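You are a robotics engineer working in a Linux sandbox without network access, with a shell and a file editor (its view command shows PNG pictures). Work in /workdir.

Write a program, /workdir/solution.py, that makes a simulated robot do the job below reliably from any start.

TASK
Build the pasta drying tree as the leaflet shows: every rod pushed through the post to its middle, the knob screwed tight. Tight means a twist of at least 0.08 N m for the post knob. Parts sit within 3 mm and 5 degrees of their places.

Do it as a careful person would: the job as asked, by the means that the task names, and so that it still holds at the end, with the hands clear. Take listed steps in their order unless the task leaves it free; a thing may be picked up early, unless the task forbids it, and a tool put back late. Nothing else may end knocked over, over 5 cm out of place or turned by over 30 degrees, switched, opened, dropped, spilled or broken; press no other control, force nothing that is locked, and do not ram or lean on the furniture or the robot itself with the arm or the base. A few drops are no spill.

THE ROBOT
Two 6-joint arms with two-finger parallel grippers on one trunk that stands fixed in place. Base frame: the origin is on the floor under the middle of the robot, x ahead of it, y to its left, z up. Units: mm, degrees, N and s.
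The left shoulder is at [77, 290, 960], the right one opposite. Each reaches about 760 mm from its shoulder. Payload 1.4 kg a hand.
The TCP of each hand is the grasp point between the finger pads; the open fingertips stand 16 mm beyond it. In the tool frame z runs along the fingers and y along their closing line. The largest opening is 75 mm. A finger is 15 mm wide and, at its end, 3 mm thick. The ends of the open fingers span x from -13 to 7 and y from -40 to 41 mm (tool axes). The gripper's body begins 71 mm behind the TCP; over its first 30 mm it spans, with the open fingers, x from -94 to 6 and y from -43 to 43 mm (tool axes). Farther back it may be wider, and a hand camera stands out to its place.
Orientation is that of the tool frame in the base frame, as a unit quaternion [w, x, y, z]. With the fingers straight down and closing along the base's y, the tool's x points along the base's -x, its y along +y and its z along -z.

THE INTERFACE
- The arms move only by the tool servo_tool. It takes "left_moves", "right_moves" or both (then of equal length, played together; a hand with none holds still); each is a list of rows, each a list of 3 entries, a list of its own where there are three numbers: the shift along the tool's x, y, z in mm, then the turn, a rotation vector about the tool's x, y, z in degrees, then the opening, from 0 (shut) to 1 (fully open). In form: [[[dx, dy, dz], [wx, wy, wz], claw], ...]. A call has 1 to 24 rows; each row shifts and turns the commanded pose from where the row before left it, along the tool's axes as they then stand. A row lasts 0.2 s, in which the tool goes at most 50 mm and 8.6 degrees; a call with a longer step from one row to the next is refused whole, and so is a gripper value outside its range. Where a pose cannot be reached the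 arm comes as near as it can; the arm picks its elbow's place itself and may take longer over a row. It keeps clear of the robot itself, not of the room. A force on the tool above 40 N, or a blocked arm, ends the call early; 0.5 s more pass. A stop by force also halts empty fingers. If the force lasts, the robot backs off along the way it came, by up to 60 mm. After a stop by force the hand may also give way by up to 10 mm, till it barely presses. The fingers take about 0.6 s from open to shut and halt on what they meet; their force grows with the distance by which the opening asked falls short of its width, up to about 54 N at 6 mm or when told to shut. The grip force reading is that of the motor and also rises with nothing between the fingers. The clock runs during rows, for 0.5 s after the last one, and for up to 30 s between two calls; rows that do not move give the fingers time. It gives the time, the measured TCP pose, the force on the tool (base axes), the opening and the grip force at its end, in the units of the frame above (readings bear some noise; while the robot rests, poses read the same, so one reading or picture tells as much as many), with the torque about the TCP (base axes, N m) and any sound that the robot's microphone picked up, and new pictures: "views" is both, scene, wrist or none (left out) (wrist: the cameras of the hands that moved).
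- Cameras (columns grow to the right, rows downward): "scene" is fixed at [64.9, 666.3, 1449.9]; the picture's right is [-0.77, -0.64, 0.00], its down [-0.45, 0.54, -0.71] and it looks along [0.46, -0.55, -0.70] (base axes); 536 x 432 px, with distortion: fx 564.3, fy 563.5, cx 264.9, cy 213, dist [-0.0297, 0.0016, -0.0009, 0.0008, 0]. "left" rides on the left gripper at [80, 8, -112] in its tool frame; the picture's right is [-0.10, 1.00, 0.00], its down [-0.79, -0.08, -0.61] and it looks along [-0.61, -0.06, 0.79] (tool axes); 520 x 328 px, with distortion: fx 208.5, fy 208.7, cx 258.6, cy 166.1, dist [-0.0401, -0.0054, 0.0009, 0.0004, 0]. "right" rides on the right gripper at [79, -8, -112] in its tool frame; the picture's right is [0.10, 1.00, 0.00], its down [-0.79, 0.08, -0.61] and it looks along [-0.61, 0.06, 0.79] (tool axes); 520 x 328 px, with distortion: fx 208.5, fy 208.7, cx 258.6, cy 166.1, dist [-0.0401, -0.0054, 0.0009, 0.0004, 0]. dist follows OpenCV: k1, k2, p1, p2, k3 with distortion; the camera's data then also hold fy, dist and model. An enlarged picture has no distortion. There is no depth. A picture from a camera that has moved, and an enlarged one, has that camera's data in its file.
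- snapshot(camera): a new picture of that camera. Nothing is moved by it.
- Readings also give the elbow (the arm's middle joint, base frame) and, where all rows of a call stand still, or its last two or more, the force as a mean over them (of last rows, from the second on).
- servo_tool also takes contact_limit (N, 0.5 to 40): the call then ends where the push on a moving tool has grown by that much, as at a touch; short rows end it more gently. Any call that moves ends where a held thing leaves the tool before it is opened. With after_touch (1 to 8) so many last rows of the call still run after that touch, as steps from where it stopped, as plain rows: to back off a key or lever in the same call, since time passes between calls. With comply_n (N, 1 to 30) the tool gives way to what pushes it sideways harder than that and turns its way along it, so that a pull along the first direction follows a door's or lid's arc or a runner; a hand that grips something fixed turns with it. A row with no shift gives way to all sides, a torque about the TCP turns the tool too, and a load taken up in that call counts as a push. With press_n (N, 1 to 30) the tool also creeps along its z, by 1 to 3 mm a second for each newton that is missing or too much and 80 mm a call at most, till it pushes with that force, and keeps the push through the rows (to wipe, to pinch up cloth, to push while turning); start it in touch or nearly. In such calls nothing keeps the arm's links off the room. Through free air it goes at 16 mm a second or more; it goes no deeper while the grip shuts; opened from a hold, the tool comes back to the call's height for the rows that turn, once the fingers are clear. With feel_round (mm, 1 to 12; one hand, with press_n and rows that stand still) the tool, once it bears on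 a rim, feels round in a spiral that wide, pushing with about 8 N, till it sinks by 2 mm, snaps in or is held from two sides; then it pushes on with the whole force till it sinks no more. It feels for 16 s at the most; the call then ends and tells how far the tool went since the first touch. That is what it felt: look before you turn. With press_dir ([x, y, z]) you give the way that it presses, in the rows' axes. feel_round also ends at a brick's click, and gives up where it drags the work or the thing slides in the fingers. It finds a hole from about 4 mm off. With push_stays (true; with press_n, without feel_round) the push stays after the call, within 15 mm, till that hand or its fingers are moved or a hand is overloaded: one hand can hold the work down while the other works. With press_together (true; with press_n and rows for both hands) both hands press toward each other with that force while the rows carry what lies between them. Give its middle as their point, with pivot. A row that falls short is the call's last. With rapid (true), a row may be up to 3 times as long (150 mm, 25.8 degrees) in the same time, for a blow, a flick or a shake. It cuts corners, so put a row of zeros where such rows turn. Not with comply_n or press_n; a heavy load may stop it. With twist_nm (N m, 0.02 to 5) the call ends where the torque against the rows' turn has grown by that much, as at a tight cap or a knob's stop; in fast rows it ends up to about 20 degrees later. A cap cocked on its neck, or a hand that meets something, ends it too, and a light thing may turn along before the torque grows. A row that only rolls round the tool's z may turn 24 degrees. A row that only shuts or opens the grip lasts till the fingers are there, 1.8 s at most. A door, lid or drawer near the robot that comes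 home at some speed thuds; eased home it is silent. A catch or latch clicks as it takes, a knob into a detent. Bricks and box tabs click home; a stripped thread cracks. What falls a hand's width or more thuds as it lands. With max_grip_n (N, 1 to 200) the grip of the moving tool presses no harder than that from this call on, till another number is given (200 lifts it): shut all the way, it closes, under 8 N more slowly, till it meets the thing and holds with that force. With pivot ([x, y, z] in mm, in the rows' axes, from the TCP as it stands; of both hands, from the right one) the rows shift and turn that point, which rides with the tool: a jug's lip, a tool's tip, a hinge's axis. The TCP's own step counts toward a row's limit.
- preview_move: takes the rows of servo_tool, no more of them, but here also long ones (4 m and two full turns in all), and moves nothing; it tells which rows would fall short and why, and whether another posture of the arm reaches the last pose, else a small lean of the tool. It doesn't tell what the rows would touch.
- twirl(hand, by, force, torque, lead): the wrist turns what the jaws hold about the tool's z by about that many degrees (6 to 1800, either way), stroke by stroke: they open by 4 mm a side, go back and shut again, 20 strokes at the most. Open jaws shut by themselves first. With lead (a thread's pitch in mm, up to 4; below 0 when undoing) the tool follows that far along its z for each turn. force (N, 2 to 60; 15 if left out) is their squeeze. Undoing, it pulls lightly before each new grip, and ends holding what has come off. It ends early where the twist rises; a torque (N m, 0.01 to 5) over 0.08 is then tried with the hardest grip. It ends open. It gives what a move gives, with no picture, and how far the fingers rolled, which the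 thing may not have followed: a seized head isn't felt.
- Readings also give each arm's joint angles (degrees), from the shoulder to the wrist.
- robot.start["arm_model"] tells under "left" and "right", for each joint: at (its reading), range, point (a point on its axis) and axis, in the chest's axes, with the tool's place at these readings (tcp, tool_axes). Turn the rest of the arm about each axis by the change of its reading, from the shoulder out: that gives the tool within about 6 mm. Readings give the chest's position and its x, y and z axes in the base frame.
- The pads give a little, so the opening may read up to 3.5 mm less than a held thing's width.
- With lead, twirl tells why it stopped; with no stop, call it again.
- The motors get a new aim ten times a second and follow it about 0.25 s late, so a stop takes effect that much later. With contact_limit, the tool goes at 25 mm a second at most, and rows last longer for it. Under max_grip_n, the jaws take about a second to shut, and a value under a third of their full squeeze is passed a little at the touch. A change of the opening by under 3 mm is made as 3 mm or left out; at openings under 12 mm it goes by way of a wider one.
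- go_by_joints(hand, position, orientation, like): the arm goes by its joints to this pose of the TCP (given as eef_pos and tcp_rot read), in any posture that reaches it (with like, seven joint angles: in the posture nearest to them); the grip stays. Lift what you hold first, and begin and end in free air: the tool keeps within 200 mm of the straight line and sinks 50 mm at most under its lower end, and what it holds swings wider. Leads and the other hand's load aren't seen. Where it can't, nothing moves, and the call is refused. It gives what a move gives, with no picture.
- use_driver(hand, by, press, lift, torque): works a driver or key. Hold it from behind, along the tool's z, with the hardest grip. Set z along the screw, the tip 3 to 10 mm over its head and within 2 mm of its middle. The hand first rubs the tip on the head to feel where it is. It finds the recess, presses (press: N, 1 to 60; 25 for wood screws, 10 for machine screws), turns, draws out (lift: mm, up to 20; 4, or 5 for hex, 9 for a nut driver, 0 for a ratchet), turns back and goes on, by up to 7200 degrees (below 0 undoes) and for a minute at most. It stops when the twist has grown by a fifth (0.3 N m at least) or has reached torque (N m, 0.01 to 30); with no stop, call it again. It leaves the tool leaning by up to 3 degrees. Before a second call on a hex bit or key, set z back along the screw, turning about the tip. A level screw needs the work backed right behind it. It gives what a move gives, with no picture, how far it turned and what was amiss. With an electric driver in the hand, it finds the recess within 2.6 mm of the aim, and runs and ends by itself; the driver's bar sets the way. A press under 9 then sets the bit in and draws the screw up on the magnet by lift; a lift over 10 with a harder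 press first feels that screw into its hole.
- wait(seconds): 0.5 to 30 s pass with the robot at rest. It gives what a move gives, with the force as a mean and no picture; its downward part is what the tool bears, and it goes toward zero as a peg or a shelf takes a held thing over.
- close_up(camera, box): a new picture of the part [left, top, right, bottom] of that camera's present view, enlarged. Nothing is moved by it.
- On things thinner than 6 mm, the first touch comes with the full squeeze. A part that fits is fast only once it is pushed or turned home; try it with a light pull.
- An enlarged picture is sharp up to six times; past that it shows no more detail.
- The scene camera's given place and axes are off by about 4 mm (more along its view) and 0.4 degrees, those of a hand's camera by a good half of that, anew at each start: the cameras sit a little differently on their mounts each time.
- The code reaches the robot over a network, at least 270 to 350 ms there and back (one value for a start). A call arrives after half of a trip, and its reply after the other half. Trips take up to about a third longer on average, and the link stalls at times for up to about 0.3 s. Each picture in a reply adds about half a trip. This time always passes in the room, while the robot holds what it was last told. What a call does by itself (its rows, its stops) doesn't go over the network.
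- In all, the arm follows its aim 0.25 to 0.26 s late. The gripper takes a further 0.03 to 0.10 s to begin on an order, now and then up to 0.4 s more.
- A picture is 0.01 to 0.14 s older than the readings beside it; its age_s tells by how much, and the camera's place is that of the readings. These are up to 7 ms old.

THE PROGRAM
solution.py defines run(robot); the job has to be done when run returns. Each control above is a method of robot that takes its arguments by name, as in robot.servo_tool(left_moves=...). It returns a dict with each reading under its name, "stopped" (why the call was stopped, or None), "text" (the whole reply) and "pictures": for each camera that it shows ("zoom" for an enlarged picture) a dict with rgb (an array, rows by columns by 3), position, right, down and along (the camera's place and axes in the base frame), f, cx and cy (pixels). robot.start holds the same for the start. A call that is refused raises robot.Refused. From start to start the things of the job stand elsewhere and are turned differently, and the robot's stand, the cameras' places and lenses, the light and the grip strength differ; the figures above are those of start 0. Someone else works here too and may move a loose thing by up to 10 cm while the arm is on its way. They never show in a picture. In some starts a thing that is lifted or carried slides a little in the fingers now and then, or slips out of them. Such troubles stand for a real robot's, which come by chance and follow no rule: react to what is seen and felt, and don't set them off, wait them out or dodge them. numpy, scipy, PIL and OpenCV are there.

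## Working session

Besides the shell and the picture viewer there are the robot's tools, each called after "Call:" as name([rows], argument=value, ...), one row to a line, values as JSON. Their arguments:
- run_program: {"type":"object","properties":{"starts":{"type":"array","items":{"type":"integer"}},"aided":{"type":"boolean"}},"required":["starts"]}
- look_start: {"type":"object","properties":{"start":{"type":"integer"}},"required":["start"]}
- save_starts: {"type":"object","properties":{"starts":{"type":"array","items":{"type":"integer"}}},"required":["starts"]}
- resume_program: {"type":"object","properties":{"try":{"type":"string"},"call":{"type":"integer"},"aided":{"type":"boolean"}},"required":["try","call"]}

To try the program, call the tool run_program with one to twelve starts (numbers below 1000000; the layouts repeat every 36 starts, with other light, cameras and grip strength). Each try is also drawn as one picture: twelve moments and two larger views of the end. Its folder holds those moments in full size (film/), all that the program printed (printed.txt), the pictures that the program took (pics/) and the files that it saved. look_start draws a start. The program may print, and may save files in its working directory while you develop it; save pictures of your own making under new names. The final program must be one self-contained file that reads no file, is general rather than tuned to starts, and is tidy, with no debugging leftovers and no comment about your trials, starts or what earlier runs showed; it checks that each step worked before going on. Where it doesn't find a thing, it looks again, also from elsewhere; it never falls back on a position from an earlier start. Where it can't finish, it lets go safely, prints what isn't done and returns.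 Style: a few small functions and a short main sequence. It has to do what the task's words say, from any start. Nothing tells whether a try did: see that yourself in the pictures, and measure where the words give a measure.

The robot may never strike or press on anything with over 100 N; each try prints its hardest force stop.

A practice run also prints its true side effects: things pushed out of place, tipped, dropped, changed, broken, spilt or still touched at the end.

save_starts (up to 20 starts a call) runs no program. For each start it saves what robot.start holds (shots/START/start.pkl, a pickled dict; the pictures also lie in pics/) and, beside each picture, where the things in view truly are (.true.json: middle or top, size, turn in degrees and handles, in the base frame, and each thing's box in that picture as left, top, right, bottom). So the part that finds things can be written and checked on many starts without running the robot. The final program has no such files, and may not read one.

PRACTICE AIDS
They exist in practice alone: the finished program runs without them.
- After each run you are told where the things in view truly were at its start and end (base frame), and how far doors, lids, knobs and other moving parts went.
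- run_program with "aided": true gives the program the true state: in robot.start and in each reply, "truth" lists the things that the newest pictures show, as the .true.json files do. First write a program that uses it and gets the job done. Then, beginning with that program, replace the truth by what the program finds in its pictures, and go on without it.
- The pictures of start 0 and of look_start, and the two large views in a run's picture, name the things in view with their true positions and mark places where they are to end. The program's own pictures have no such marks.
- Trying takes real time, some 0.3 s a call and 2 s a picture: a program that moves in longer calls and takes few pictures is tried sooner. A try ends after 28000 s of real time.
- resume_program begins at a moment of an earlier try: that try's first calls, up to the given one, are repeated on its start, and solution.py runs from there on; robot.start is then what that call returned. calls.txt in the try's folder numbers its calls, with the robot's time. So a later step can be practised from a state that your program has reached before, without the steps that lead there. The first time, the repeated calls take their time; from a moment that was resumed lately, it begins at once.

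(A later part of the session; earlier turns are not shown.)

```bash
cd /workdir; cat src/m5_see.py src/m6_hands.py
```

```text
# ---------------------------------------------------------------- keeping track of parts

ARM_DOUBT = np.array([2.5, 2.5, 2.5, .5, .5, .5])


def freedom(thing):
    """The frame in which an arm or a part may be off, by how much as a rule, and by how much after a mishap."""
    if isinstance(thing, Arm):
        return thing.tool, thing.doubt * ARM_DOUBT, thing.doubt * ARM_DOUBT * 1.5
    if isinstance(thing.on, Arm):
        return np.eye(4), (1.5, .6, 1.5, 1.2, 1.5, .8), (6, .5, 6, 3, 6, 1)
    if thing.on:
        on_axis = shift(*-thing.lies[:2, 3], 0) @ thing.lies
        return on_axis, (.3, .3, 3, 1, 1, 0), (0, 0, 12, 0, 0, 0)
    if thing.pushed:
        return shift(thing.lies[:3, 3]), (.8, .8, .5, 1.5, 1.5, 1), (4, 4, 1, 2, 2, 3)
    if thing.askew:
        return shift(thing.lies[:3, 3]), (2.5, 2.5, 2.5, 2, 2, 2), (10, 10, 5, 5, 5, 5)
    return shift(thing.lies[:3, 3]), (2.5, 2.5, 0, 0, 0, 2), (14, 14, 0, 0, 0, 6)


def displaced(thing, state, v):
    pivot = freedom(thing)[0]
    return pivot @ twist(v) @ inv(pivot) @ state


def slides(cell, part):
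    """Guesses at where a held part is if it has slid down between the fingers."""
    if not isinstance(part.on, Arm) or part in cell.rods:
        return []
    down = -part.on.tool[2, :3] * [1, 0, 1]
    return [{part: shift(distance * down) @ part.lies} for distance in (7, 14, 21)]


def unhidden(cell, part):
    """A part's outline without what the other parts hide."""
    balls = np.vstack([NOTHING] + [carried(p.pose, p.balls) for p in cell.parts if p is not part and p.known])
    balls = carried(inv(part.pose), balls[balls[:, 2] > apply(part.pose, part.balls[:, :3])[:, 2].min() - 30])
    balls = balls[cdist(balls[:, :3], part.balls[:, :3]).min(1) < 160]

    def shape(eye):
        outline = part.shape(eye)
        outline = outline[outline[:, 7] > 0]
        filled = (outline[:, 6] == DARK) & (cdist(outline[:, :3], balls[:, :3]) < balls[:, 3] + 1).any(1)
        return only(outline, ~filled & ~behind_balls(outline[:, :3], eye, balls))
    return shape


def without_fingers(view, parts):
    """The view with its hand's fingers painted over, unless they are at one of the parts."""
    fingers = carried(view.arm.tool, finger_balls(view.arm.width) + [0, 0, 0, 5])
    return view if any(gap(fingers, carried(p.pose, p.balls)) < 12 for p in parts) else view.without(fingers)


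def fit_state(views, start, guess, shapes, reaches):
    """Fits the poses of some arms and parts to the views, beginning at a guess.

    start has each one's pose on what bears it; that is kept as far as the views do not speak against it."""
    arms, pivots = [thing for thing in start if isinstance(thing, Arm)], [freedom(thing)[0] for thing in start]
    chains = [(pivot, inv(pivot) @ state) for pivot, state in zip(pivots, start.values())]
    fixed = {part.on: frame_of(part.on) for part in shapes}
    as_taken = [(arm, arm.tool, [view for view in views if view.arm is arm]) for arm in arms]

    def state(x):
        return {thing: a @ twist(v) @ b for thing, (a, b), v in zip(start, chains, x.reshape(-1, 6))}

    def model(x):
        poses = state(x)
        for part in shapes:
            poses[part] = poses.get(part.on, fixed[part.on]) @ poses[part]
        return [(tool @ inv(poses[arm]) @ poses[part], shapes[part], *own)
                for arm, tool, own in as_taken for part in shapes]

    x = np.ravel([untwist(inv(a) @ guess.get(thing, start[thing]) @ inv(b)) for thing, (a, b) in zip(start, chains)])
    fit = Fit(views, model, np.hypot(np.ravel([freedom(thing)[1] for thing in start]), x / 2), reaches, x)
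    fit.state, fit.pairs = state(fit.x), list(itertools.product(arms, shapes))
    fit.things = model(fit.x) #dev
    return fit


def weak(fit):
    """The arms and parts whose outlines lie badly on the pictures."""
    supports = [fit.support(k) for k in range(len(fit.pairs))]
    return [thing for pair, (found, shown) in zip(fit.pairs, supports) if found < .6 * shown - 2 for thing in pair]


def needed(cell, part, shown, before, after):
    """How many edge points have to bear out a part; for a loose one the more, the farther it seems to have gone."""
    if part.on or cell.feet.on is part:
        return .45 * shown - 4
    jump = sum(norm((after[thing] - before[thing])[:3, 3]) for thing in before if thing is part or thing in cell.arms)
    return shown * (.52 + .2 * ramp(jump, 10, 20))


def observe(cell, views, *parts, guesses=()):
    """Measures parts (bearers first) and the arms that took the views; guesses are other places for the parts.

    Gives the doubt that remains of each part's pose."""
    for view in views:
        view.pose = view.arm.camera_at(view.q_read)
    views, shapes = [without_fingers(view, parts) for view in views], {part: unhidden(cell, part) for part in parts}
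    start = {**{view.arm: view.arm.tool for view in views}, **{part: part.lies for part in parts}}
    wide, coarse = [view for view in views if view.zoom < 1.01], (7, 4, 2)
    guesses = [{}, *guesses, *(guess for part in parts for guess in slides(cell, part))]
    fits = [fit_state(wide, start, guess, shapes, coarse) for guess in guesses]
    best = max(fits, key=lambda fit: fit.score)
    scores = [int(f.score) for f in fits] #dev
    for _ in range(24):
        if suspects := weak(best):
            thing = suspects[cell.random.integers(len(suspects))]
            guess = {thing: displaced(thing, start[thing], cell.random.normal(0, freedom(thing)[2]))}
            fit = fit_state(wide, start, {**best.state, **guess}, shapes, coarse)
            best = fit if fit.score > best.score + 4 else best
            scores.append(int(fit.score)) #dev
    fit = fit_state(views, start, best.state, shapes, (2.5, 1.5, .8))
    noted(views, fit, start, scores) #dev
    for part in parts:
        found, shown = fit.support(*[k for k, (_, other) in enumerate(fit.pairs) if part in (other, other.on)])
        part.misses = part.misses + 1 if found < needed(cell, part, shown, start, fit.state) or fit.count < 12 else 0
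        if part.misses:
            raise Missing(part)
    for thing, pose in fit.state.items():
        if isinstance(thing, Arm):
            thing.base, thing.doubt = pose @ inv(thing.tool) @ thing.base, .03
        elif isinstance(thing.on, Part):
            thing.lies = thing.lies @ shift(0, 0, (inv(thing.lies) @ pose)[2, 3])
        else:
            thing.lies = pose
    return np.sqrt(np.diag(inv(fit.information))).reshape(-1, 6)[-len(parts):]


def viewpoints(cell, eye, marks, wanted, keep_out, margin):
    """Poses from which a hand's camera sees the marks from about one of the wanted directions, best first."""
    options, wanted, focus = [], unit(np.array(wanted, float)), marks.mean(0)
    hiding = eye.partner.bulk()
    for _ in range(3000):
        ideal = wanted[cell.random.integers(len(wanted))]
        way, far = unit(ideal + cell.random.normal(0, cell.random.uniform(.1, .7), 3)), cell.random.uniform(125, 320)
        camera = (frame(focus + far * way, cell.random.normal(size=3), -way)
                  @ turn(Y, cell.random.uniform(-28, 28)) @ turn(X, -20))
        q = eye.ik(camera @ inv(eye.camera))
        if eye.slack(q) > 4:
            hidden = behind_balls(marks, camera[:3, 3], hiding).mean()
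            options.append((6 * norm(way - ideal) + 6 * hidden + far / 50 + norm((q - eye.q) * TRAVEL) / 150, q))
    obstacles = np.vstack([cell.things(), hiding, keep_out])
    for _, q in sorted(options, key=lambda option: option[0]):
        if cell.clearance(eye, q, obstacles)[0] > margin:
            yield eye.fk(q)


def watch(cell, arm, tools, opening, place, wanted, keep_out):
    """Takes the other hand's camera to where it sees a place while this hand goes through these poses."""
    eye, q = arm.partner, [arm.ik(backed(tool, d)) for tool in tools for d in (0, CLEAR)]
    keep_out = np.vstack([keep_out] + [arm.balls(q, opening) for q in q if np.isfinite(q).all()])
    for margin in (22, 22, 18, 18, 14, 14):
        for pose in itertools.islice(viewpoints(cell, eye, round_about(place, 12), wanted, keep_out, margin), 4):
            with contextlib.suppress(Trouble):
                return cell.travel(eye, pose)
    raise Trouble(f"the {eye.name} hand finds no place to look from")


def round_about(point, size):
    return point + size * np.vstack([np.eye(3), -np.eye(3)])


# ---------------------------------------------------------------- picking and placing

# A goal lists the poses that a held part has to go through: where it is wanted, a free one before that, and more.
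Plan = collections.namedtuple("Plan", "merit arm grasp goal pose", defaults=[None] * 4)


def best_of(plans):
    return max(plans, key=lambda plan: plan.merit, default=Plan(-99))


def alike(cell, part, pose):
    """The poses in which a part looks the same as in this one."""
    if part in cell.rods:
        return [frame(pose[:3, 3], -Z, end * pose[:3, 2]) @ turn(Z, a) for a, end in grid((0, 22, -22), (1, -1))]
    return [pose @ turn(Z, a) for a in range(0, 360, 15 if part is cell.knob else 180)]


def goals_over(cell, part, place):
    """The goals for a part that is to be lowered onto a place."""
    return [[pose, lifted(pose, 47)] for pose in alike(cell, part, place)]


def gripped(cell, part, pose):
    """The pose for which a lying part is gripped: a foot that leans on an edge is taken as if it lay level."""
    return pose @ turn(X, -heading(pose[2, 2:0:-1])) if part in (cell.lower, cell.cross) else pose


def raised(tool):
    """Where a tool goes with what it has picked up: upward, and out from under the trunk."""
    return shift(max(0, 230 - tool[0, 3]), 0, 50) @ tool


def uses_of(cell, part, grasps, goals):
    """For each arm and grasp that can serve one of the goals, the plan that does so best."""
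    def plan(arm, grasp, goal):
        tools = [pose @ grasp for pose in goal]
        clear = [backed(tool, CLEAR) for tool in tools[:2]]
        merit = cell.merit(arm, tools + clear, obstacles, part.opening)
        if merit > 0:
            load = carried(inv(grasp), part.balls)
            merit = min(merit, cell.merit(arm, [tools[1], clear[1]], obstacles, part.opening, load))
        return Plan(merit, arm, grasp, goal)

    obstacles = cell.things(part)
    holds = [(part.on, inv(part.lies))] if isinstance(part.on, Arm) else itertools.product(cell.arms, grasps)
    uses = [best_of(plan(arm, grasp, goal) for goal in goals) for arm, grasp in holds]
    return [use for use in uses if use.merit > 0]


def best_pick(cell, part, place, uses):
    """The one of these uses for which the part is best picked up at a place."""
    if isinstance(part.on, Arm):
        return best_of(uses)
    obstacles, plans = cell.things(part), []
    for use, pose in itertools.product(uses, alike(cell, part, place)):
        tool = gripped(cell, part, pose) @ use.grasp
        ease = cell.merit(use.arm, [tool, backed(tool, 60), raised(tool)], obstacles, part.opening)
        plans.append(use._replace(merit=.9 * min(ease, use.merit) + .1 * max(ease, use.merit), pose=pose))
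    return best_of(plans)


def pickable(cell, part, grasps, arms):
    """The grasps with which one of these arms can take a part where it lies."""
    return [g for g in grasps if best_pick(cell, part, part.pose, [Plan(99, arm, g) for arm in arms]).merit > 0]


def prospect(cell, part, uses):
    """How well a part can be put to one of the uses; below zero if it has to be laid anew for that."""
    merit = best_pick(cell, part, part.pose, uses).merit
    if merit > 0:
        return merit
    arms = [arm for arm in cell.arms if pickable(cell, part, part.grasps, [arm])]
    return max((min(use.merit, 20) - (25 if use.arm in arms else 60) for use in uses), default=-99)


def gripping(arm):
    return -5 < arm.width - arm.holds.width < 7


def aslant(part):
    """Whether a part is held by its corners, which is good enough only to lay it down."""
    return isinstance(part.on, Arm) and part.on.width > part.width + 2.5


def see_held(cell, arm):
    check_grip(arm)
    if not aslant(arm.holds):
        observe(cell, [arm.look()], arm.holds)


def check_grip(arm):
    if not gripping(arm):
        raise Trouble(f"the {arm.holds.name} is not in the hand")


def pick(cell, part, plan):
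    def tool():
        pose = gripped(cell, part, part.pose) @ plan.grasp
        tips = apply(pose, grid((-10, 5), (-part.opening / 2, part.opening / 2), [16]))
        return lifted(pose, max(0, BOARD_Z + 1.5 - tips[:, 2].min()))

    arm = plan.arm
    part.put(plan.pose)
    cell.park(arm.partner)
    arm.opening = part.opening
    cell.travel(arm, backed(tool(), 60))
    observe(cell, [arm.look()], part)
    arm.glide(backed(tool(), 24))
    observe(cell, [arm.look()], part)
    arm.glide(tool(), step=5)
    arm.settle(tool(), 2)
    arm.set_fingers(0, max_grip_n=part.grip)
    astray = untwist(inv(arm.tool) @ part.pose @ plan.grasp) * [1, 0, 1, 0, 1, 0]     # the fingers centre it
    part.put(arm.tool @ twist(astray) @ inv(plan.grasp), arm)
    check_grip(arm)
    arm.way_out = raised(arm.tool)
    arm.glide(lifted(arm.tool, 15), arm.way_out, step=8)
    see_held(cell, arm)


def put_down(cell, part, place):
    arm = part.on
    cell.travel(arm, lifted(place, 45) @ inv(part.lies))
    see_held(cell, arm)
    arm.glide(lifted(place, 12) @ inv(part.lies), lifted(place, -3) @ inv(part.lies), step=4)
    check_grip(arm)
    part.put(shift((part.pose - place)[:3, 3] * [1, 1, 0]) @ place)
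    arm.set_fingers(part.opening)
    arm.glide(backed(arm.tool, CLEAR))
    observe(cell, [arm.look()], part)


def free_places(cell, part, keep_clear):
    """Places on the board where a part would lie clear of the other things, each with the room round it."""
    obstacles = np.vstack([cell.things(part), keep_clear])
    for x, y, yaw, spin in cell.random.uniform((-150, -170, -180, -45), (100, 250, 180, 45), (3000, 4)):
        place = cell.board @ shift(x, y, 0) @ turn(Z, yaw) @ part.resting
        if part is cell.post:
            place = place @ turn(Z, heading(part.pose[2, :2]) + spin)
        balls = carried(place, part.balls)
        x, y, _ = apply(inv(cell.board), balls[:, :3]).T
        if -152 < x.min() and x.max() < 104 and -175 < y.min() and y.max() < 255:
            if (room := gap(balls, obstacles)) > 18:
                yield place, room


def set_aside(cell, part, keep_clear, uses=()):
    """Lays a part down elsewhere, if possible where it can be picked up for one of the uses."""
    held = isinstance(part.on, Arm)
    with supposing(part, part.pose):
        places = [(min(20, best_pick(cell, part, place, uses).merit) + min(room, 60) / 4, place)
                  for place, room in itertools.islice(free_places(cell, part, keep_clear), 60 if len(uses) > 20 else 300)]
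    grasps, plans = pickable(cell, part, part.grasps, cell.arms), []
    for worth, place in sorted(places, key=lambda option: -option[0]):
        goals = goals_over(cell, part, place)[:None if held else 1]
        plan = best_pick(cell, part, part.pose, uses_of(cell, part, grasps, goals))
        if plan.merit > 0:
            plans.append(plan._replace(merit=min(plan.merit, 20) + worth))
        if len(plans) == 8:
            break
    if not plans:
        raise Trouble(f"the {part.name} cannot be moved")
    if not held:
        pick(cell, part, best_of(plans))
    put_down(cell, part, best_of(plans).goal[0])


def round_the_tree(cell):
    return np.array([[*cell.site[:3, 3], 130]])


def make_way(cell, part, grasps, goals):
    """Moves the knob if that is what keeps a part from its goals, else lays the part itself anew."""
    if part is not cell.knob and not part.on:
        with supposing(cell.knob, None):
            plan = best_pick(cell, part, part.pose, uses_of(cell, part, grasps, goals))
        if plan.merit > 0:
            hand = plan.arm.balls(plan.arm.ik(plan.pose @ plan.grasp))
            return set_aside(cell, cell.knob, np.vstack([round_the_tree(cell), hand]))
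    with supposing(part, part.pose):
        uses = uses_of(cell, part, grasps, goals)
    set_aside(cell, part, round_the_tree(cell) if part is cell.knob else NOTHING, uses)


def fetch(cell, part, grasps, goals):
    """Takes a part so that it can be brought to one of the goals, and gives that goal."""
    for arm in cell.arms:
        if arm.holds and arm.holds is not part:
            set_aside(cell, arm.holds, round_the_tree(cell))
    for _ in range(4):
        plan = best_pick(cell, part, part.pose, uses_of(cell, part, grasps, goals))
        log('fetch', part.name, plan.arm and plan.arm.name, round(plan.merit, 1), plan.arm and untwist(plan.grasp)) #dev
        if plan.merit > 0 and not isinstance(part.on, Arm):
            pick(cell, part, plan)
        if plan.merit > 0 and not aslant(part):
            return plan.goal
        make_way(cell, part, grasps, goals)
    raise Trouble(f"the {part.name} cannot be brought to its place")


# ---------------------------------------------------------------- fitting parts together

class Joint:
    """A held part whose nose has to go into a mouth on another part; both have their z along that way."""

    def __init__(self, cell, part, nose, base, goal, depth):
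        self.cell, self.part, self.nose, self.base, self.goal, self.depth = cell, part, nose, base, goal, depth
        self.arm, self.eye = part.on, part.on.partner
        self.mouth_on_base = inv(base.pose) @ backed(goal[0] @ nose, depth)

    @property
    def mouth(self):
        return self.base.pose @ self.mouth_on_base

    @property
    def error(self):
        return untwist(inv(self.mouth) @ self.part.pose @ self.nose)

    def tool_at(self, depth, lean=np.eye(4)):
        return self.mouth @ lean @ shift(0, 0, depth) @ inv(self.part.lies @ self.nose)

    def station_eye(self, ways):
        """Takes the other hand's camera to where it sees the mouth from one of these directions."""
        watch(self.cell, self.arm, [pose @ inv(self.part.lies) for pose in self.goal], self.part.opening,
              apply(self.mouth, [0, 0, -8]), ways, carried(self.goal[0], self.part.balls))

    def see(self, guesses=()):
        check_grip(self.arm)
        views = [self.arm.look(), self.eye.look(), self.eye.look(round_about(self.mouth[:3, 3], 45))]
        observe(self.cell, views, self.base, self.part, guesses=guesses)
        log('   joint', self.error, self.arm.force) #dev

    def line_up(self, gap, tolerance, lean=np.eye(4)):
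        """Brings the nose squarely before the mouth."""
        arm = self.arm
        run_up = arm.run_up(self.tool_at(-gap - 12, lean), self.tool_at(-gap, lean))
        lags = [untwist(inv(arm.tool) @ arm.wanted)]
        for k in range(16):
            spare = 0 if k and norm(self.error[:2]) < 3 else 3
            arm.close_in(self.tool_at(-gap - spare, lean) @ twist(np.mean(lags[-3:], 0)), run_up)
            lags.append(untwist(inv(arm.tool) @ arm.wanted))
            log('   by readings', self.error) #dev
            allowed = 0 if spare else tolerance + .05 * k
            if norm(self.error[:2]) < allowed or k % 3 == 2:
                self.see()
                if norm(self.error[:2]) < allowed:
                    return
        raise Trouble(f"the {self.part.name} cannot be lined up")

    def seat(self, play):
        """Feels the way into the mouth, which takes hold after some play, and presses the part home lightly."""
        arm, way, stalls = self.arm, self.mouth[:3, 2], 0
        arm.glide(shift(way * (play + 7 - self.error[2])) @ arm.wanted, step=2)
        self.see()
        before = play + .5
        while self.error[2] < self.depth - 1.2:
            depth, entered = self.error[2], self.error[2] > play + 2
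            if depth > before + 1.5:
                wriggle = [self.tool_at(min(depth + 8, self.depth + 1), turn(Z, a)) for a in (0, 1.5, -1.5, 0)]
            elif (stalls := stalls + 1) > 3:
                raise Trouble(f"the {self.part.name} does not go in")
            else:
                arm.press = (self.part.lies @ self.nose)[:3, 3], (2.5 if entered else 1.2) * way
                wriggle = [self.tool_at(depth + 3, shift(stalls * ray) @ turn(Z, 2.5 * ray[0]))
                           for ray in [0 * Z, *circle(6), 0 * Z]]
            arm.glide(*wriggle, step=2 if arm.press else 4)
            arm.press, before = None, depth
            self.see()
        arm.glide(self.tool_at(self.depth + 2), step=2)

    def let_go(self):
        self.part.put(self.mouth @ shift(0, 0, self.error[2]) @ inv(self.nose), self.base)
        self.arm.set_fingers(self.part.opening)


def slot_in(cell, part, grasps, base, home, nose, depth, play=0):
    """Fetches a part and lowers it into its place on the base; gives the pose in which it then sits."""
    goal = fetch(cell, part, grasps, goals_over(cell, part, base.pose @ home))
    joint = Joint(cell, part, shift(0, 0, nose) @ turn(X, 180), base, goal, depth)
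    cell.travel(joint.arm, joint.tool_at(-22))
    own_sight = level((joint.mouth - joint.arm.tool @ joint.arm.camera)[:3, 3])
    corners = [(base.pose @ turn(Z, a))[:3, 0] for a in (45, 135, 225, 315)]
    joint.station_eye([corner + .6 * Z for corner in corners if abs(corner @ own_sight) < .85])
    joint.see()
    joint.line_up(2, .8)
    joint.seat(play)
    joint.let_go()
    joint.arm.glide(backed(joint.arm.tool, CLEAR))
    observe(cell, [joint.arm.look(), joint.eye.look()], base, part)
    log('   seated', joint.error) #dev
    if abs(joint.error[2] - depth) > 2:
        raise Trouble(f"the {part.name} does not sit in its place")
    return joint.mouth @ shift(0, 0, depth) @ inv(joint.nose)
```

```bash
cd /workdir; cat src/m2_vision.py
```

```text
# ---------------------------------------------------------------- pictures

class View:
    """A picture, its camera's pose, and soft maps of the colours that matter."""

    def __init__(self, picture, pose, balance, zoom=1):
        self.pose, self.zoom = pose, zoom
        self.focal = np.array([picture["f"], picture.get("fy", picture["f"])])
        self.centre = np.array([picture["cx"], picture["cy"]])
        self.dist = picture.get("dist", np.zeros(5))
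        self.size = np.array(picture["rgb"].shape[1::-1])
        rgb = cv2.GaussianBlur(np.float32(picture["rgb"] * balance), (0, 0), .7) + 3
        robot = cv2.morphologyEx(np.float32(classes(rgb)[..., 3]), cv2.MORPH_OPEN, np.ones((5, 5)))
        self.layers = np.dstack([rgb, robot])

    def pixel(self, local):
        """Pixels of points given in the camera's frame."""
        x, y = (local[..., i] / np.maximum(local[..., 2], 1e-3) for i in (0, 1))
        k1, k2, p1, p2 = self.dist[:4]
        r = np.minimum(x * x + y * y, 3.2)
        g = 1 + k1 * r + k2 * r * r
        return np.stack([x * g + 2 * p1 * x * y + p2 * (r + 2 * x * x),
                         y * g + p1 * (r + 2 * y * y) + 2 * p2 * x * y], -1) * self.focal + self.centre

    def project(self, points):
        return self.pixel(apply(inv(self.pose), points))

    def shows(self, uv):
        return ((uv > 2) & (uv < self.size - 3)).all(-1)

    def box(self, points):
        """The part of the picture, in its own proportions, that holds these points."""
        uv = np.clip(self.project(points), 0, self.size)
        half = self.size * np.clip((np.ptp(uv, axis=0) / self.size).max() + .04, 1 / 6, .98) / 2
        middle = np.clip((uv.min(0) + uv.max(0)) / 2, half, self.size - half)
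        return np.r_[middle - half, middle + half].round(1).tolist()

    def without(self, balls):
        """The same view with these balls painted over, as if the robot hid them."""
        view, local = copy.copy(self), apply(inv(self.pose), balls[:, :3])
        view.layers, ahead = self.layers.copy(), local[:, 2] > .5 * norm(local, axis=1)
        radii = balls[ahead, 3] * self.focal[0] / local[ahead, 2] + 1.5
        for uv, radius in zip(self.pixel(local[ahead]).round().astype(int), radii):
            cv2.circle(view.layers, uv.tolist(), int(radius), (40, 40, 40, 1), -1)
        return view

    def sample(self, uv):
        flat = np.float32(np.clip(uv, -9, 999)).reshape(len(uv), -1, 2)
        return cv2.remap(self.layers, flat, None, cv2.INTER_LINEAR,
                         borderMode=cv2.BORDER_REPLICATE).reshape(uv.shape[:-1] + (4,))

    def colours(self, points):
        """Blue, wood and pale at these places; all zero where a place is hidden or out of view."""
        uv = self.project(points)
        return classes(self.sample(uv)[..., :3])[..., :3] * self.shows(uv)[..., None]


def camera_pose(picture):
    return frame(picture["position"], picture["right"], np.array(picture["along"]))


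def classes(rgb):
    """How far each colour is that of the board, dark wood, pale wood and the robot."""
    warm, red = np.log(rgb[..., 0] / rgb[..., 2]), np.log(rgb[..., 0] / rgb[..., 1])
    blue, wood = ramp(-red, .12, .19), ramp(red, .19, .26)
    grey = (1 - blue) * ramp(-warm, -.12, -.02) * ramp(-rgb.mean(-1), -125, -105)
    return np.stack([blue, wood, ramp(warm, .12, .27) * (1 - wood), grey], -1)


def white_balance(rgb):
    """Gains that give the board, the bluest large thing in the picture, its own colour."""
    c = cv2.blur(np.float32(rgb), (5, 5)).reshape(-1, 3) + 3
    c = c[c.mean(1) > 45]
    red = np.log(c[:, 0] / c[:, 1])
    board = np.median(c[red < np.percentile(red, 1) + .06], 0)
    return np.exp([-.24, 0, .18]) * board[1] / board


def common_shift(score, steps, normal, reach):
    """How far across itself each point of an outline moves when the whole is shifted onto the most edges."""
    ticks = np.linspace(-1.2 * reach, 1.2 * reach, 25)
    shifts = grid(ticks, ticks)
    votes = cv2.GaussianBlur(np.float32(np.minimum(score, 4)), (0, 1), max(1, reach / 8))
    index = np.clip(normal @ shifts.T - steps[0], 0, len(steps) - 1).round().astype(int)
    total = np.take_along_axis(votes, index, 1).sum(0) * np.exp(-.15 * (shifts ** 2).sum(1) / reach ** 2)
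    return normal @ shifts[total.argmax()]


GAMMA_BIAS = .3    # pixels by which a blurred edge seems to lie on its dark side


def find_edges(view, outline, reach):
    """For each outline point: the likeliest edge across it, the normal, a weight, and if it shows."""
    uv = view.pixel(outline[:, :3])
    tangent = unit(view.pixel(outline[:, :3] + .1 * outline[:, 3:6]) - uv)
    normal = tangent[:, ::-1] * [-1, 1]
    steps = np.arange(-int(1.4 * reach) - 4, int(1.4 * reach) + 5.)
    across = uv[:, None] + steps[:, None] * normal[:, None]
    c = sum(view.sample(across + k * tangent[:, None]) for k in (-1.5, 0, 1.5)) / 3
    c, grey = c[..., :3], c[..., 3]
    slope, steps = norm(c[:, 4:-2] - c[:, 2:-4], axis=2), steps[3:-3]
    warm, red, light = np.log([c[..., 0] / c[..., 2], c[..., 0] / c[..., 1], c.mean(2)])
    inner, outer = warm[:, 1:-5], warm[:, 5:-1]
    darker, paler, clear = light[:, 5:-1] - light[:, 1:-5], red[:, 5:-1] - red[:, 1:-5], 1 - grey[:, 6:]
    likely = np.choose(outline[:, 6:7].astype(int), [
        ramp(inner, -.15, .2) * ramp(inner - outer + np.abs(darker), 0, .15) * clear,
        ramp(inner, 0, .2) * ramp(np.max([inner - outer, -darker, 2 * paler], 0), 0, .2) * clear,
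        ramp(darker, .1, .4) * ramp(np.maximum(inner, outer), .1, .3),
        ramp(-inner, .1, .25) * ramp(outer - inner, .1, .4),
        .5 * ramp(np.minimum(inner, outer), .2, .4),
        grey[:, :-6] * clear])
    inside = (outline[:, 7] > 0) & (outline[:, 2] > 20) & view.shows(uv)
    peak = (slope >= np.roll(slope, 1, 1)) & (slope > np.roll(slope, -1, 1))
    score = peak * np.sqrt(slope) * likely * inside[:, None]
    middle, width = (common_shift(score, steps, normal, reach)[:, None], reach / 2) if reach > 4 else (0, reach)
    score = (score * np.exp(-.5 * ((steps - middle) / width) ** 2))[:, 1:-1]
    rows, best = np.arange(len(uv)), score.argmax(1) + 1
    a, b, c = (slope[rows, best + k] for k in (-1, 0, 1))
    offset = steps[best] + np.clip(.5 * (a - c) / np.minimum(a - 2 * b + c, -1e-6), -.5, .5)
    offset += GAMMA_BIAS * np.tanh(darker[rows, best])
    near = slice(len(steps) // 2, len(steps) // 2 + 7)
    hidden = (grey[:, near].max(1) > .7) | (light[:, near].max(1) < np.log(40))
    weight = ramp(b * likely[rows, best], 4, 20) * (score.max(1) > 0)
    return uv + offset[:, None] * normal, normal, weight, inside & ~hidden


class Fit:
    """Parameters x that lay the things of a model on the edges in some views.

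    model(x) lists (pose, shape) pairs, or (pose, shape, view, ...) for what only some views show.
    x is drawn to zero with the given spread; reaches say how far edges are sought in each round.
    """

    def __init__(self, views, model, spread, reaches, first=0):
        self.x = np.zeros(len(spread)) + first
        prior = np.diag(1 / np.square(np.maximum(spread, 1e-3)))
        for reach in reaches:
            r, weight, shows, widths, J, self.owner = self.linearise(views, model, reach)
            step = np.zeros(len(spread))
            for scale in np.geomspace(widths / (1 if reach > 3 else 2), np.maximum(.6, widths / 8), 6):
                w = weight / (1 + ((r + J @ step) / scale) ** 2) ** 2
                self.information = J.T @ (J * w[:, None]) + prior
                step = -np.linalg.solve(self.information, J.T @ (w * r) + prior @ self.x)
            self.x = self.x + step
        self.good = (weight > .2) & (np.abs(r + J @ step) < 1.2)
        self.count, self.shows = self.good.sum(), shows | self.good
        self.share = self.count / max(1, self.shows.sum())
        self.score = self.count - .3 * self.shows.sum()
        self.poses = [thing[0] for thing in model(self.x)]

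    def linearise(self, views, model, reach):
        nudged = [model(self.x + d) for d in 1e-3 * np.eye(len(self.x))]
        out = []
        for view, (k, (pose, shape, *only_in)) in itertools.product(views, enumerate(model(self.x))):
            if only_in and view not in only_in:
                continue
            poses = inv(view.pose) @ np.array([pose] + [things[k][0] for things in nudged])
            outline = seen_at(poses[0], shape)
            keep = (outline[:, 7] > 0) & (outline[:, 2] > 20) & view.shows(view.pixel(outline[:, :3]))
            outline = outline[keep] if keep.any() else outline[:1]
            pixels = np.clip(reach * view.focal[0] / np.median(outline[:, 2]), 2, 50)
            edge, normal, weight, shows = find_edges(view, outline, pixels)
            steps, blur = poses @ inv(poses[0]), np.hypot(.95, .3 * view.zoom)
            uv = view.pixel(outline[:, :3] @ steps[:, :3, :3].transpose(0, 2, 1) + steps[:, None, :3, 3])
            r = ((uv - edge) * normal).sum(-1) * (weight > 0) / blur
            ones = np.ones(len(weight), int)
            out.append((r[0], weight, shows, ones * pixels / blur, (r[1:] - r[0]).T / 1e-3, ones * k))
        return [np.concatenate(column) for column in zip(*out)]

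    def support(self, *things):
        """How many edge points of these things were found, and how many are in view."""
        mine = np.isin(self.owner, things)
        return self.good[mine].sum(), self.shows[mine].sum()


CELL = 4
MAP_X, MAP_Y = np.arange(60, 800, CELL), np.arange(-640, 640, CELL)
MAP = grid(MAP_X, MAP_Y, [0])


def plan_view(view, z):
    """The picture's colour classes as a map of the level z."""
    return view.colours((MAP + z * Z).reshape(len(MAP_X), -1, 3))


def best_matches(plan, template, extent, yaws, count=1):
    """Poses at which a template (a function of x and y) agrees best with a map, best first."""
    ticks = np.arange(-extent, extent + 1, CELL)
    cells = grid(ticks, ticks, [0])
    scores = []
    for yaw in yaws:
        kernel = template(*apply(turn(Z, -yaw), cells).T[:2]).reshape(len(ticks), len(ticks), -1)
        scores.append(sum(cv2.filter2D(np.float32(plan[..., c]), -1, np.float32(kernel[..., c]),
                                       borderType=cv2.BORDER_CONSTANT) for c in range(plan.shape[2])))
    scores, found = np.array(scores), []
    for _ in range(count):
        k, i, j = np.unravel_index(scores.argmax(), scores.shape)
        found.append(shift(MAP_X[i], MAP_Y[j], 0) @ turn(Z, yaws[k]))
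        scores[:, max(0, i - 8):i + 9, max(0, j - 8):j + 9] = -np.inf
    return found


def board_template(x, y):
    inside = (np.abs(x) < 170) & (np.abs(y) < 400)
    rim = (np.abs(x) < 200) & (np.abs(y) < 430) & ~inside
    rod = (np.abs(x) < 140) & (np.abs(y[:, None] - RACK_Y).min(1) < 7)
    return np.column_stack([inside - 2. * rim - 2. * rod, 0 * x, 2. * rim + 3. * rod - inside])


def fit_board(view, guess, reaches):
    return Fit([view], lambda x: [(guess @ twist(x), board_shape)], [30, 30, 30, 4, 4, 4], reaches)


def sight_board(view, guess=None):
    """The board's pose as this view has it, or None."""
    def guesses():
        if guess is not None:
            yield guess
        plan = plan_view(view, BOARD_Z + 8)
        flat = shift(BOARD_Z * Z) @ best_matches(plan, board_template, 440, np.arange(-12, 13, 2))[0]
        yield from (flat @ shift(x, y, 0) for x, y in grid((0, -15, 15), (0, -20, 20)))
        if guess is not None and all(fit.share < .6 for fit in fits):
            wrist = view.pose @ shift(0, 0, -60)
            for angles in grid((-3, 0, 3), (-3, 0, 3), (-3, 0, 3)):
                yield wrist @ twist(np.r_[0, 0, 0, angles]) @ inv(wrist) @ guess

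    fits = []
    for T in guesses():
        fits.append(fit_board(view, T, (16, 10, 6, 4, 2)))
        if fits[-1].share > .8:
            break
    best = max(fits, key=lambda fit: fit.count)
    return best if best.count > 60 and best.share > .5 else None
```

```bash
cd /workdir; sed -n 1,300p src/m7_steps.py
```

```text
# ---------------------------------------------------------------- the feet and the post

CROSS_GRASPS = FOOT["grasps"][:4]       # those from which the hand's camera sees the notch
POST_GRASPS = POST["grasps"][:90]       # those from which it sees the tenon


def choose_site(cell):
    """Picks the place for the lower foot to which the feet and the post are easiest to bring."""
    def way_to(part, grasps, place):
        return prospect(cell, part, uses_of(cell, part, grasps, goals_over(cell, part, place)))

    def ease(site):
        with supposing(cross, None):
            merits = [way_to(lower, lower.grasps, site)]
        with supposing(lower, site):
            merits.append(way_to(cross, CROSS_GRASPS, site @ turn(Z, 90)))
            with supposing(cross, site @ turn(Z, 90)):
                merit = way_to(post, post_grasps, lifted(site, 12))
        ease.last = merit, merits #dev
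        return merit + np.minimum(merits, 15).sum() / 3 - abs(site[1, 3]) / 25

    lower, cross, post, (x, y) = cell.lower, cell.cross, cell.post, cell.board[:2, 3]
    sites = [shift(np.clip(400, x - 70, x - 5), np.clip(left, y - 30, y + 140), BOARD_Z + 12) @ turn(Z, yaw)
             for left, yaw in grid((0, 45), range(-84, 90, 12))]
    with supposing(cell.knob, None):
        with supposing(lower, None), supposing(cross, None):
            post_grasps = pickable(cell, post, POST_GRASPS, cell.arms)
        cell.site = max(sites, key=ease)
        log('site', untwist(cell.site), ease(cell.site), np.round(ease.last[0]), np.round(ease.last[1])) #dev


def lay_lower_foot(cell):
    lower, site = cell.lower, cell.site
    if gap(carried(cell.knob.pose, cell.knob.balls), round_the_tree(cell)) < 8:
        set_aside(cell, cell.knob, round_the_tree(cell))
    if gap(carried(cell.cross.pose, cell.cross.balls), carried(site, lower.balls)) < 16:
        set_aside(cell, cell.cross, carried(site, lower.balls))
    for _ in range(3):
        astray = [untwist(inv(pose) @ lower.pose) * [1, 1, 1, 1, 1, 2] for pose in alike(cell, lower, site)]
        if not lower.on and norm(astray, axis=1).min() < 18:
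            return
        put_down(cell, lower, fetch(cell, lower, lower.grasps, goals_over(cell, lower, site))[0])
    raise Trouble("the lower foot does not stay in its place")


def mount_cross_foot(cell):
    lay_lower_foot(cell)
    cell.feet.put(slot_in(cell, cell.cross, CROSS_GRASPS, cell.lower, turn(Z, 90), -12, 24, play=12))
    cell.parts[:2] = [cell.feet]


def stand_post(cell):
    cell.post.put(slot_in(cell, cell.post, POST_GRASPS, cell.feet, shift(0, 0, 12) @ turn(Z, 90), -TENON, TENON))
    cell.feet.put(cell.feet.pose, cell.post)


# ---------------------------------------------------------------- turning the tree

PITCH = 42      # of a hand at the top of the post


def on_axis(cell, height, azimuth):
    return hand_pose(apply(cell.post.pose, [0, 0, height]), azimuth, PITCH)


def see_tree(cell, views, *more, turns=()):
    """Measures the post together with its top rods, which show how it is turned."""
    post, rods = cell.post, sorted((rod for rod in cell.rods if rod.on is cell.post), key=lambda rod: rod.lies[2, 3])
    before = post.pose
    observe(cell, views, post, *rods[-2:], *more, guesses=[{post: before @ turn(Z, a)} for a in turns])
    return wrap(heading(post.pose[:3, 0]) - heading(before[:3, 0]))


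def reach_top(cell, height, sweeps, opening):
    """Puts open fingers round the top of the tree; gives the arm, its azimuth and how far it can swing from there."""
    def merit(arm, azimuth, sweep):
        poses = [backed(on_axis(cell, height, azimuth + a), d) for a, d in grid((0, sweep, sweep / 2), (0, CLEAR))]
        return cell.merit(arm, poses, cell.things(cell.post, cell.knob), opening)

    options = [(merit(*option), *option) for option in itertools.product(cell.arms, range(-100, 101, 5), sweeps)]
    worth, arm, azimuth, sweep = max(options, key=lambda option: (min(option[0], 6), abs(option[3]), option[0]))
    log('reach_top', arm.name, azimuth, sweep, round(worth, 1)) #dev
    if worth < 0:
        raise Trouble("the top of the post is out of reach")
    cell.park(arm.partner)
    arm.opening = opening
    cell.travel(arm, backed(on_axis(cell, height, azimuth), CLEAR))
    see_tree(cell, [arm.look()])
    arm.glide(on_axis(cell, height, azimuth), step=6)
    arm.settle(on_axis(cell, height, azimuth), 1.5)
    return arm, azimuth, sweep


def turn_tree(cell, angle):
    post = cell.post
    while abs(angle) > 1:
        arm, azimuth, sweep = reach_top(cell, POST_TOP - 9, [angle, angle / 2, angle / 3], post.opening)
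        arm.set_fingers(0, max_grip_n=30)
        arm.glide(on_axis(cell, POST_TOP - 9, azimuth + sweep), step=12)
        post.lies, angle = post.lies @ turn(Z, sweep), angle - sweep
        arm.set_fingers(post.opening)
        arm.glide(backed(arm.tool, CLEAR))
        see_tree(cell, [arm.look()], turns=-np.sign(sweep) * np.array([6, 12]))


# ---------------------------------------------------------------- the rods

LEAN = 3        # how far the post gives way in its socket
DROOP = 1.5     # how far a rod can tip in its hole
THREADED = 36   # how deep a rod goes before it is gripped anew


def leaned(pose, way, angle):
    """The post tipped over the rim of its shoulder and, past its play there, over the ends of the feet."""
    rim, toe = (frame(pose[:3, 3], way, Z) @ shift(*edge) for edge in ((POST_R, 0, 0), (90, 0, -24)))
    return toe @ turn(Y, max(0, angle - LEAN)) @ inv(toe) @ rim @ turn(Y, min(angle, LEAN)) @ inv(rim) @ pose


def yielding(post, upright, way):
    """Guesses at where the post is when it is pushed that way."""
    poses = [leaned(upright, way, angle) for angle in np.arange(0, 11, LEAN / 2)]
    return [{post: pose} for pose in poses + [shift(slid * way) @ poses[2] for slid in (9, 18, 27)]]


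@contextlib.contextmanager
def pushing(post):
    """Lets the post count as free to tip for a while; gives its upright pose."""
    upright, post.pushed = post.pose, True
    try:
        yield upright
    finally:
        post.lies, post.pushed = frame([*post.pose[:2, 3], upright[2, 3]], post.pose[:3, 0], Z), False


def set_upright(arm, post, upright):
    """Takes the post back by the rod that the hand holds."""
    tipped, post.lies = post.lies, upright
    arm.glide(upright @ inv(tipped) @ arm.wanted, step=2)


def rod_goals(bore):
    first = THREADED - POST_R - ROD_END
    return [[bore @ turn(X, end) @ shift(0, 0, z) @ turn(Z, roll) for z in (first, first - 65, first - 130)]
            for end, roll in grid((0, 180), (-70, -60, -50, -40, 40, 50, 60, 70))]


def choose_rod(cell, hole):
    """A rod, and the turn of the tree, that suit this hole."""
    def urgency(rod):       # the growing tree will overhang the rods near it
        return 10 * ramp(-norm((rod.pose - standing)[:2, 3]), -260, -170)

    post, standing = cell.post, cell.post.lies
    rods = [arm.holds for arm in cell.arms if arm.holds in cell.rods]
    loose = sorted((rod for rod in cell.rods if rod.on is None), key=lambda rod: (
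        not pickable(cell, rod, rod.grasps, cell.arms), norm((rod.pose - standing)[:2, 3])))
    rods = rods or [rod for side in (1, -1) for rod in [r for r in loose if side * (r.pose - standing)[1, 3] > 0][:2]]
    options = []
    for angle in [0] if rods[0].on else sorted(range(-84, 91, 6), key=abs):
        post.lies = standing @ turn(Z, angle)
        uses = uses_of(cell, rods[0], rods[0].grasps, rod_goals(post.pose @ hole))
        options += [(prospect(cell, rod, uses) + urgency(rod) - 5 * (angle != 0) - abs(angle) / 12, angle, rod)
                    for rod in rods]
    post.lies = standing
    log('choose', [(round(o[0]), o[1]) for o in options if o[0] > -20]) #dev
    return max(options, key=lambda option: option[0])[1:]


def watch_hole(cell, arm, grasp, threaded):
    """Takes the other hand's camera to where it sees a threaded rod beside the post."""
    way, sight = level(threaded[:3, 2]), (threaded @ grasp)[:3, 2]
    beyond = level(sight - (sight @ way) * way)
    watch(cell, arm, [backed(threaded, z) @ grasp for z in (0, 65, 130)], ROD["opening"],
          apply(threaded, [0, 0, ROD_END - THREADED - 8]), [.8 * Z + .6 * beyond + k * way for k in (-.2, .3)],
          carried(threaded, chain([0, 0, -200], [0, 0, 285], 12)))


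def thread_rod(cell, hole):
    """Brings a rod so far into the hole that it stays there."""
    post = cell.post
    angle, rod = choose_rod(cell, hole)
    if angle:
        turn_tree(cell, angle)
    goal = fetch(cell, rod, rod.grasps, rod_goals(post.pose @ hole))
    joint = Joint(cell, rod, shift(0, 0, ROD_END), post, goal, THREADED)
    arm, way = joint.arm, level(goal[0][:3, 2])
    dip = turn(joint.mouth[:3, :3].T @ np.cross(Z, way), LEAN)
    cell.travel(arm, backed(joint.tool_at(-22, dip), CLEAR))
    arm.glide(backed(joint.tool_at(30, dip), CLEAR))
    watch_hole(cell, arm, inv(rod.lies), goal[0])
    joint.see()
    arm.way_out = joint.tool_at(-22, dip)
    arm.glide(backed(joint.tool_at(-22, dip), CLEAR), arm.way_out)
    joint.line_up(3, .8, dip)
    with pushing(post) as upright:
        arm.glide(shift(way * (8 - joint.error[2])) @ arm.wanted, step=2)
        joint.see(yielding(post, upright, way)[:4])
        for least, depth in ((1.2, 12), (5, THREADED), (5, THREADED)):
            if least < joint.error[2] < depth - 6:
                post.lies = leaned(upright, way, LEAN)
                with contextlib.suppress(Trouble):
                    arm.glide(joint.tool_at(depth), step=2)
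                    joint.see(yielding(post, upright, way))
        if joint.error[2] < 15:
            raise Trouble("the rod does not go into its hole")
        rod.last_hold = arm, inv(rod.lies)
        with contextlib.suppress(Trouble):
            set_upright(arm, post, upright)
    joint.let_go()
    return rod


class Slide:
    """A rod in its hole, the hand that moves it, and the other hand's camera beside them."""

    def __init__(self, cell, rod, hole):
        self.cell, self.rod, self.post = cell, rod, cell.post
        self.arm, self.first_grasp = rod.last_hold
        across, _, along, _ = self.first_grasp[:3].T
        self.grasp = frame([*-5 * unit(along[:2]), -50], across, along)
        self.bore = frame(hole[:3, 3], rod.lies[:3, 0], hole[:3, 2] * (hole[:3, 2] @ rod.lies[:3, 2]))

    @property
    def offset(self):
        return (inv(self.post.pose @ self.bore) @ self.rod.pose)[2, 3]

    @property
    def hanging(self):
        """The rod's pose as its weight tips it."""
        bore, dip = self.post.pose @ self.bore, DROOP * np.clip(self.offset / 40, -1, 1)
        return bore @ turn(np.cross(bore[2, :3], Z), dip) @ shift(0, 0, self.offset)

    def come_back(self):
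        threaded = self.post.pose @ self.bore @ shift(0, 0, THREADED - POST_R - ROD_END)
        self.arm.opening = self.rod.opening
        self.cell.park(self.arm.partner)
        self.cell.travel(self.arm, backed(self.rod.pose @ self.grasp, CLEAR))
        watch_hole(self.cell, self.arm, self.first_grasp, threaded)

    def see(self, guesses=()):
        eye, middle = self.arm.partner, (self.post.pose @ self.bore)[:3, 3]
        views = [self.arm.look(), eye.look(), eye.look(round_about(middle, 50))]
        doubt = observe(self.cell, views, self.post, self.rod, guesses=guesses)[-1, 2]
        log('   offset', round(self.offset, 1), '+- %.2f' % doubt, 'lean', round(np.degrees(self.post.pose[:3, 2] @ level(self.rod.pose[:3, 2])), 1), true_offset(self.rod, self.post)) #dev
        return doubt

    def stroke(self, upright, held, length):
        """Moves the hand along the rod and tips it as the post gives way; tells whether the rod slid freely."""
        arm, post, height = self.arm, self.post, self.bore[2, 3]
        way = np.sign(length) * level(self.rod.pose[:3, 2])
        lean = min(LEAN, np.degrees((post.pose - upright)[:3, 2] @ way))
        give = min(abs(length), np.radians(LEAN - lean) * height)
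        given = leaned(upright, way, lean + np.degrees(give / height))
        tool = given @ self.bore @ shift(0, 0, self.offset) @ held
        tool = shift(way * (give - (tool - arm.wanted)[:3, 3] @ way)) @ tool
        along = np.sign(length) * (given @ self.bore)[:3, 2]
        post.lies = given
        arm.glide(tool, shift(along * (abs(length) - give)) @ tool, step=4)
        self.see(yielding(post, upright, way))
        return ((post.pose - leaned(upright, way, LEAN)) @ self.bore)[:3, 3] @ way < 7

    def push(self):
        """Grips the rod lightly, brings it toward its middle and lets go; sets the tree back if it was taken along."""
        arm, rod, post = self.arm, self.rod, self.post
        arm.glide(self.hanging @ self.grasp, step=10)
        self.see()
        arm.settle(self.hanging @ self.grasp, 1)
        arm.set_fingers(0, max_grip_n=6)
        held, sign = inv(self.hanging) @ arm.wanted, -np.sign(self.offset)
        rod.put(self.hanging, arm)
        with pushing(post) as upright:
            try:
                check_grip(arm)
                for _ in range(14):
                    left = -sign * self.offset
                    if left > 1 and not self.stroke(upright, held, sign * min(40, max(.7 * left, left - 10))):
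                        log('   bound') #dev
                        return set_upright(arm, post, upright)
            finally:
                rod.put(post.pose @ self.bore @ shift(0, 0, self.offset), post)
                arm.set_fingers(rod.opening)

    def centre(self):
        for k in range(8):
            doubt = self.see([{self.rod: self.rod.lies @ shift(0, 0, d)} for d in range(-56, 57, 8) if d])
            if abs(self.offset) + doubt < 1.6 + .1 * k:
                return self.arm.glide(backed(self.arm.tool, CLEAR))
            self.push()
        raise Trouble("the rod is not at its middle")


def fit_rod(cell, hole):
    threaded = [rod for rod in cell.rods if rod.on is cell.post and abs((rod.lies - hole)[2, 3]) < 10]
    slide = Slide(cell, threaded[0] if threaded else thread_rod(cell, hole), hole)
    if threaded:
        slide.come_back()
    slide.centre()
```

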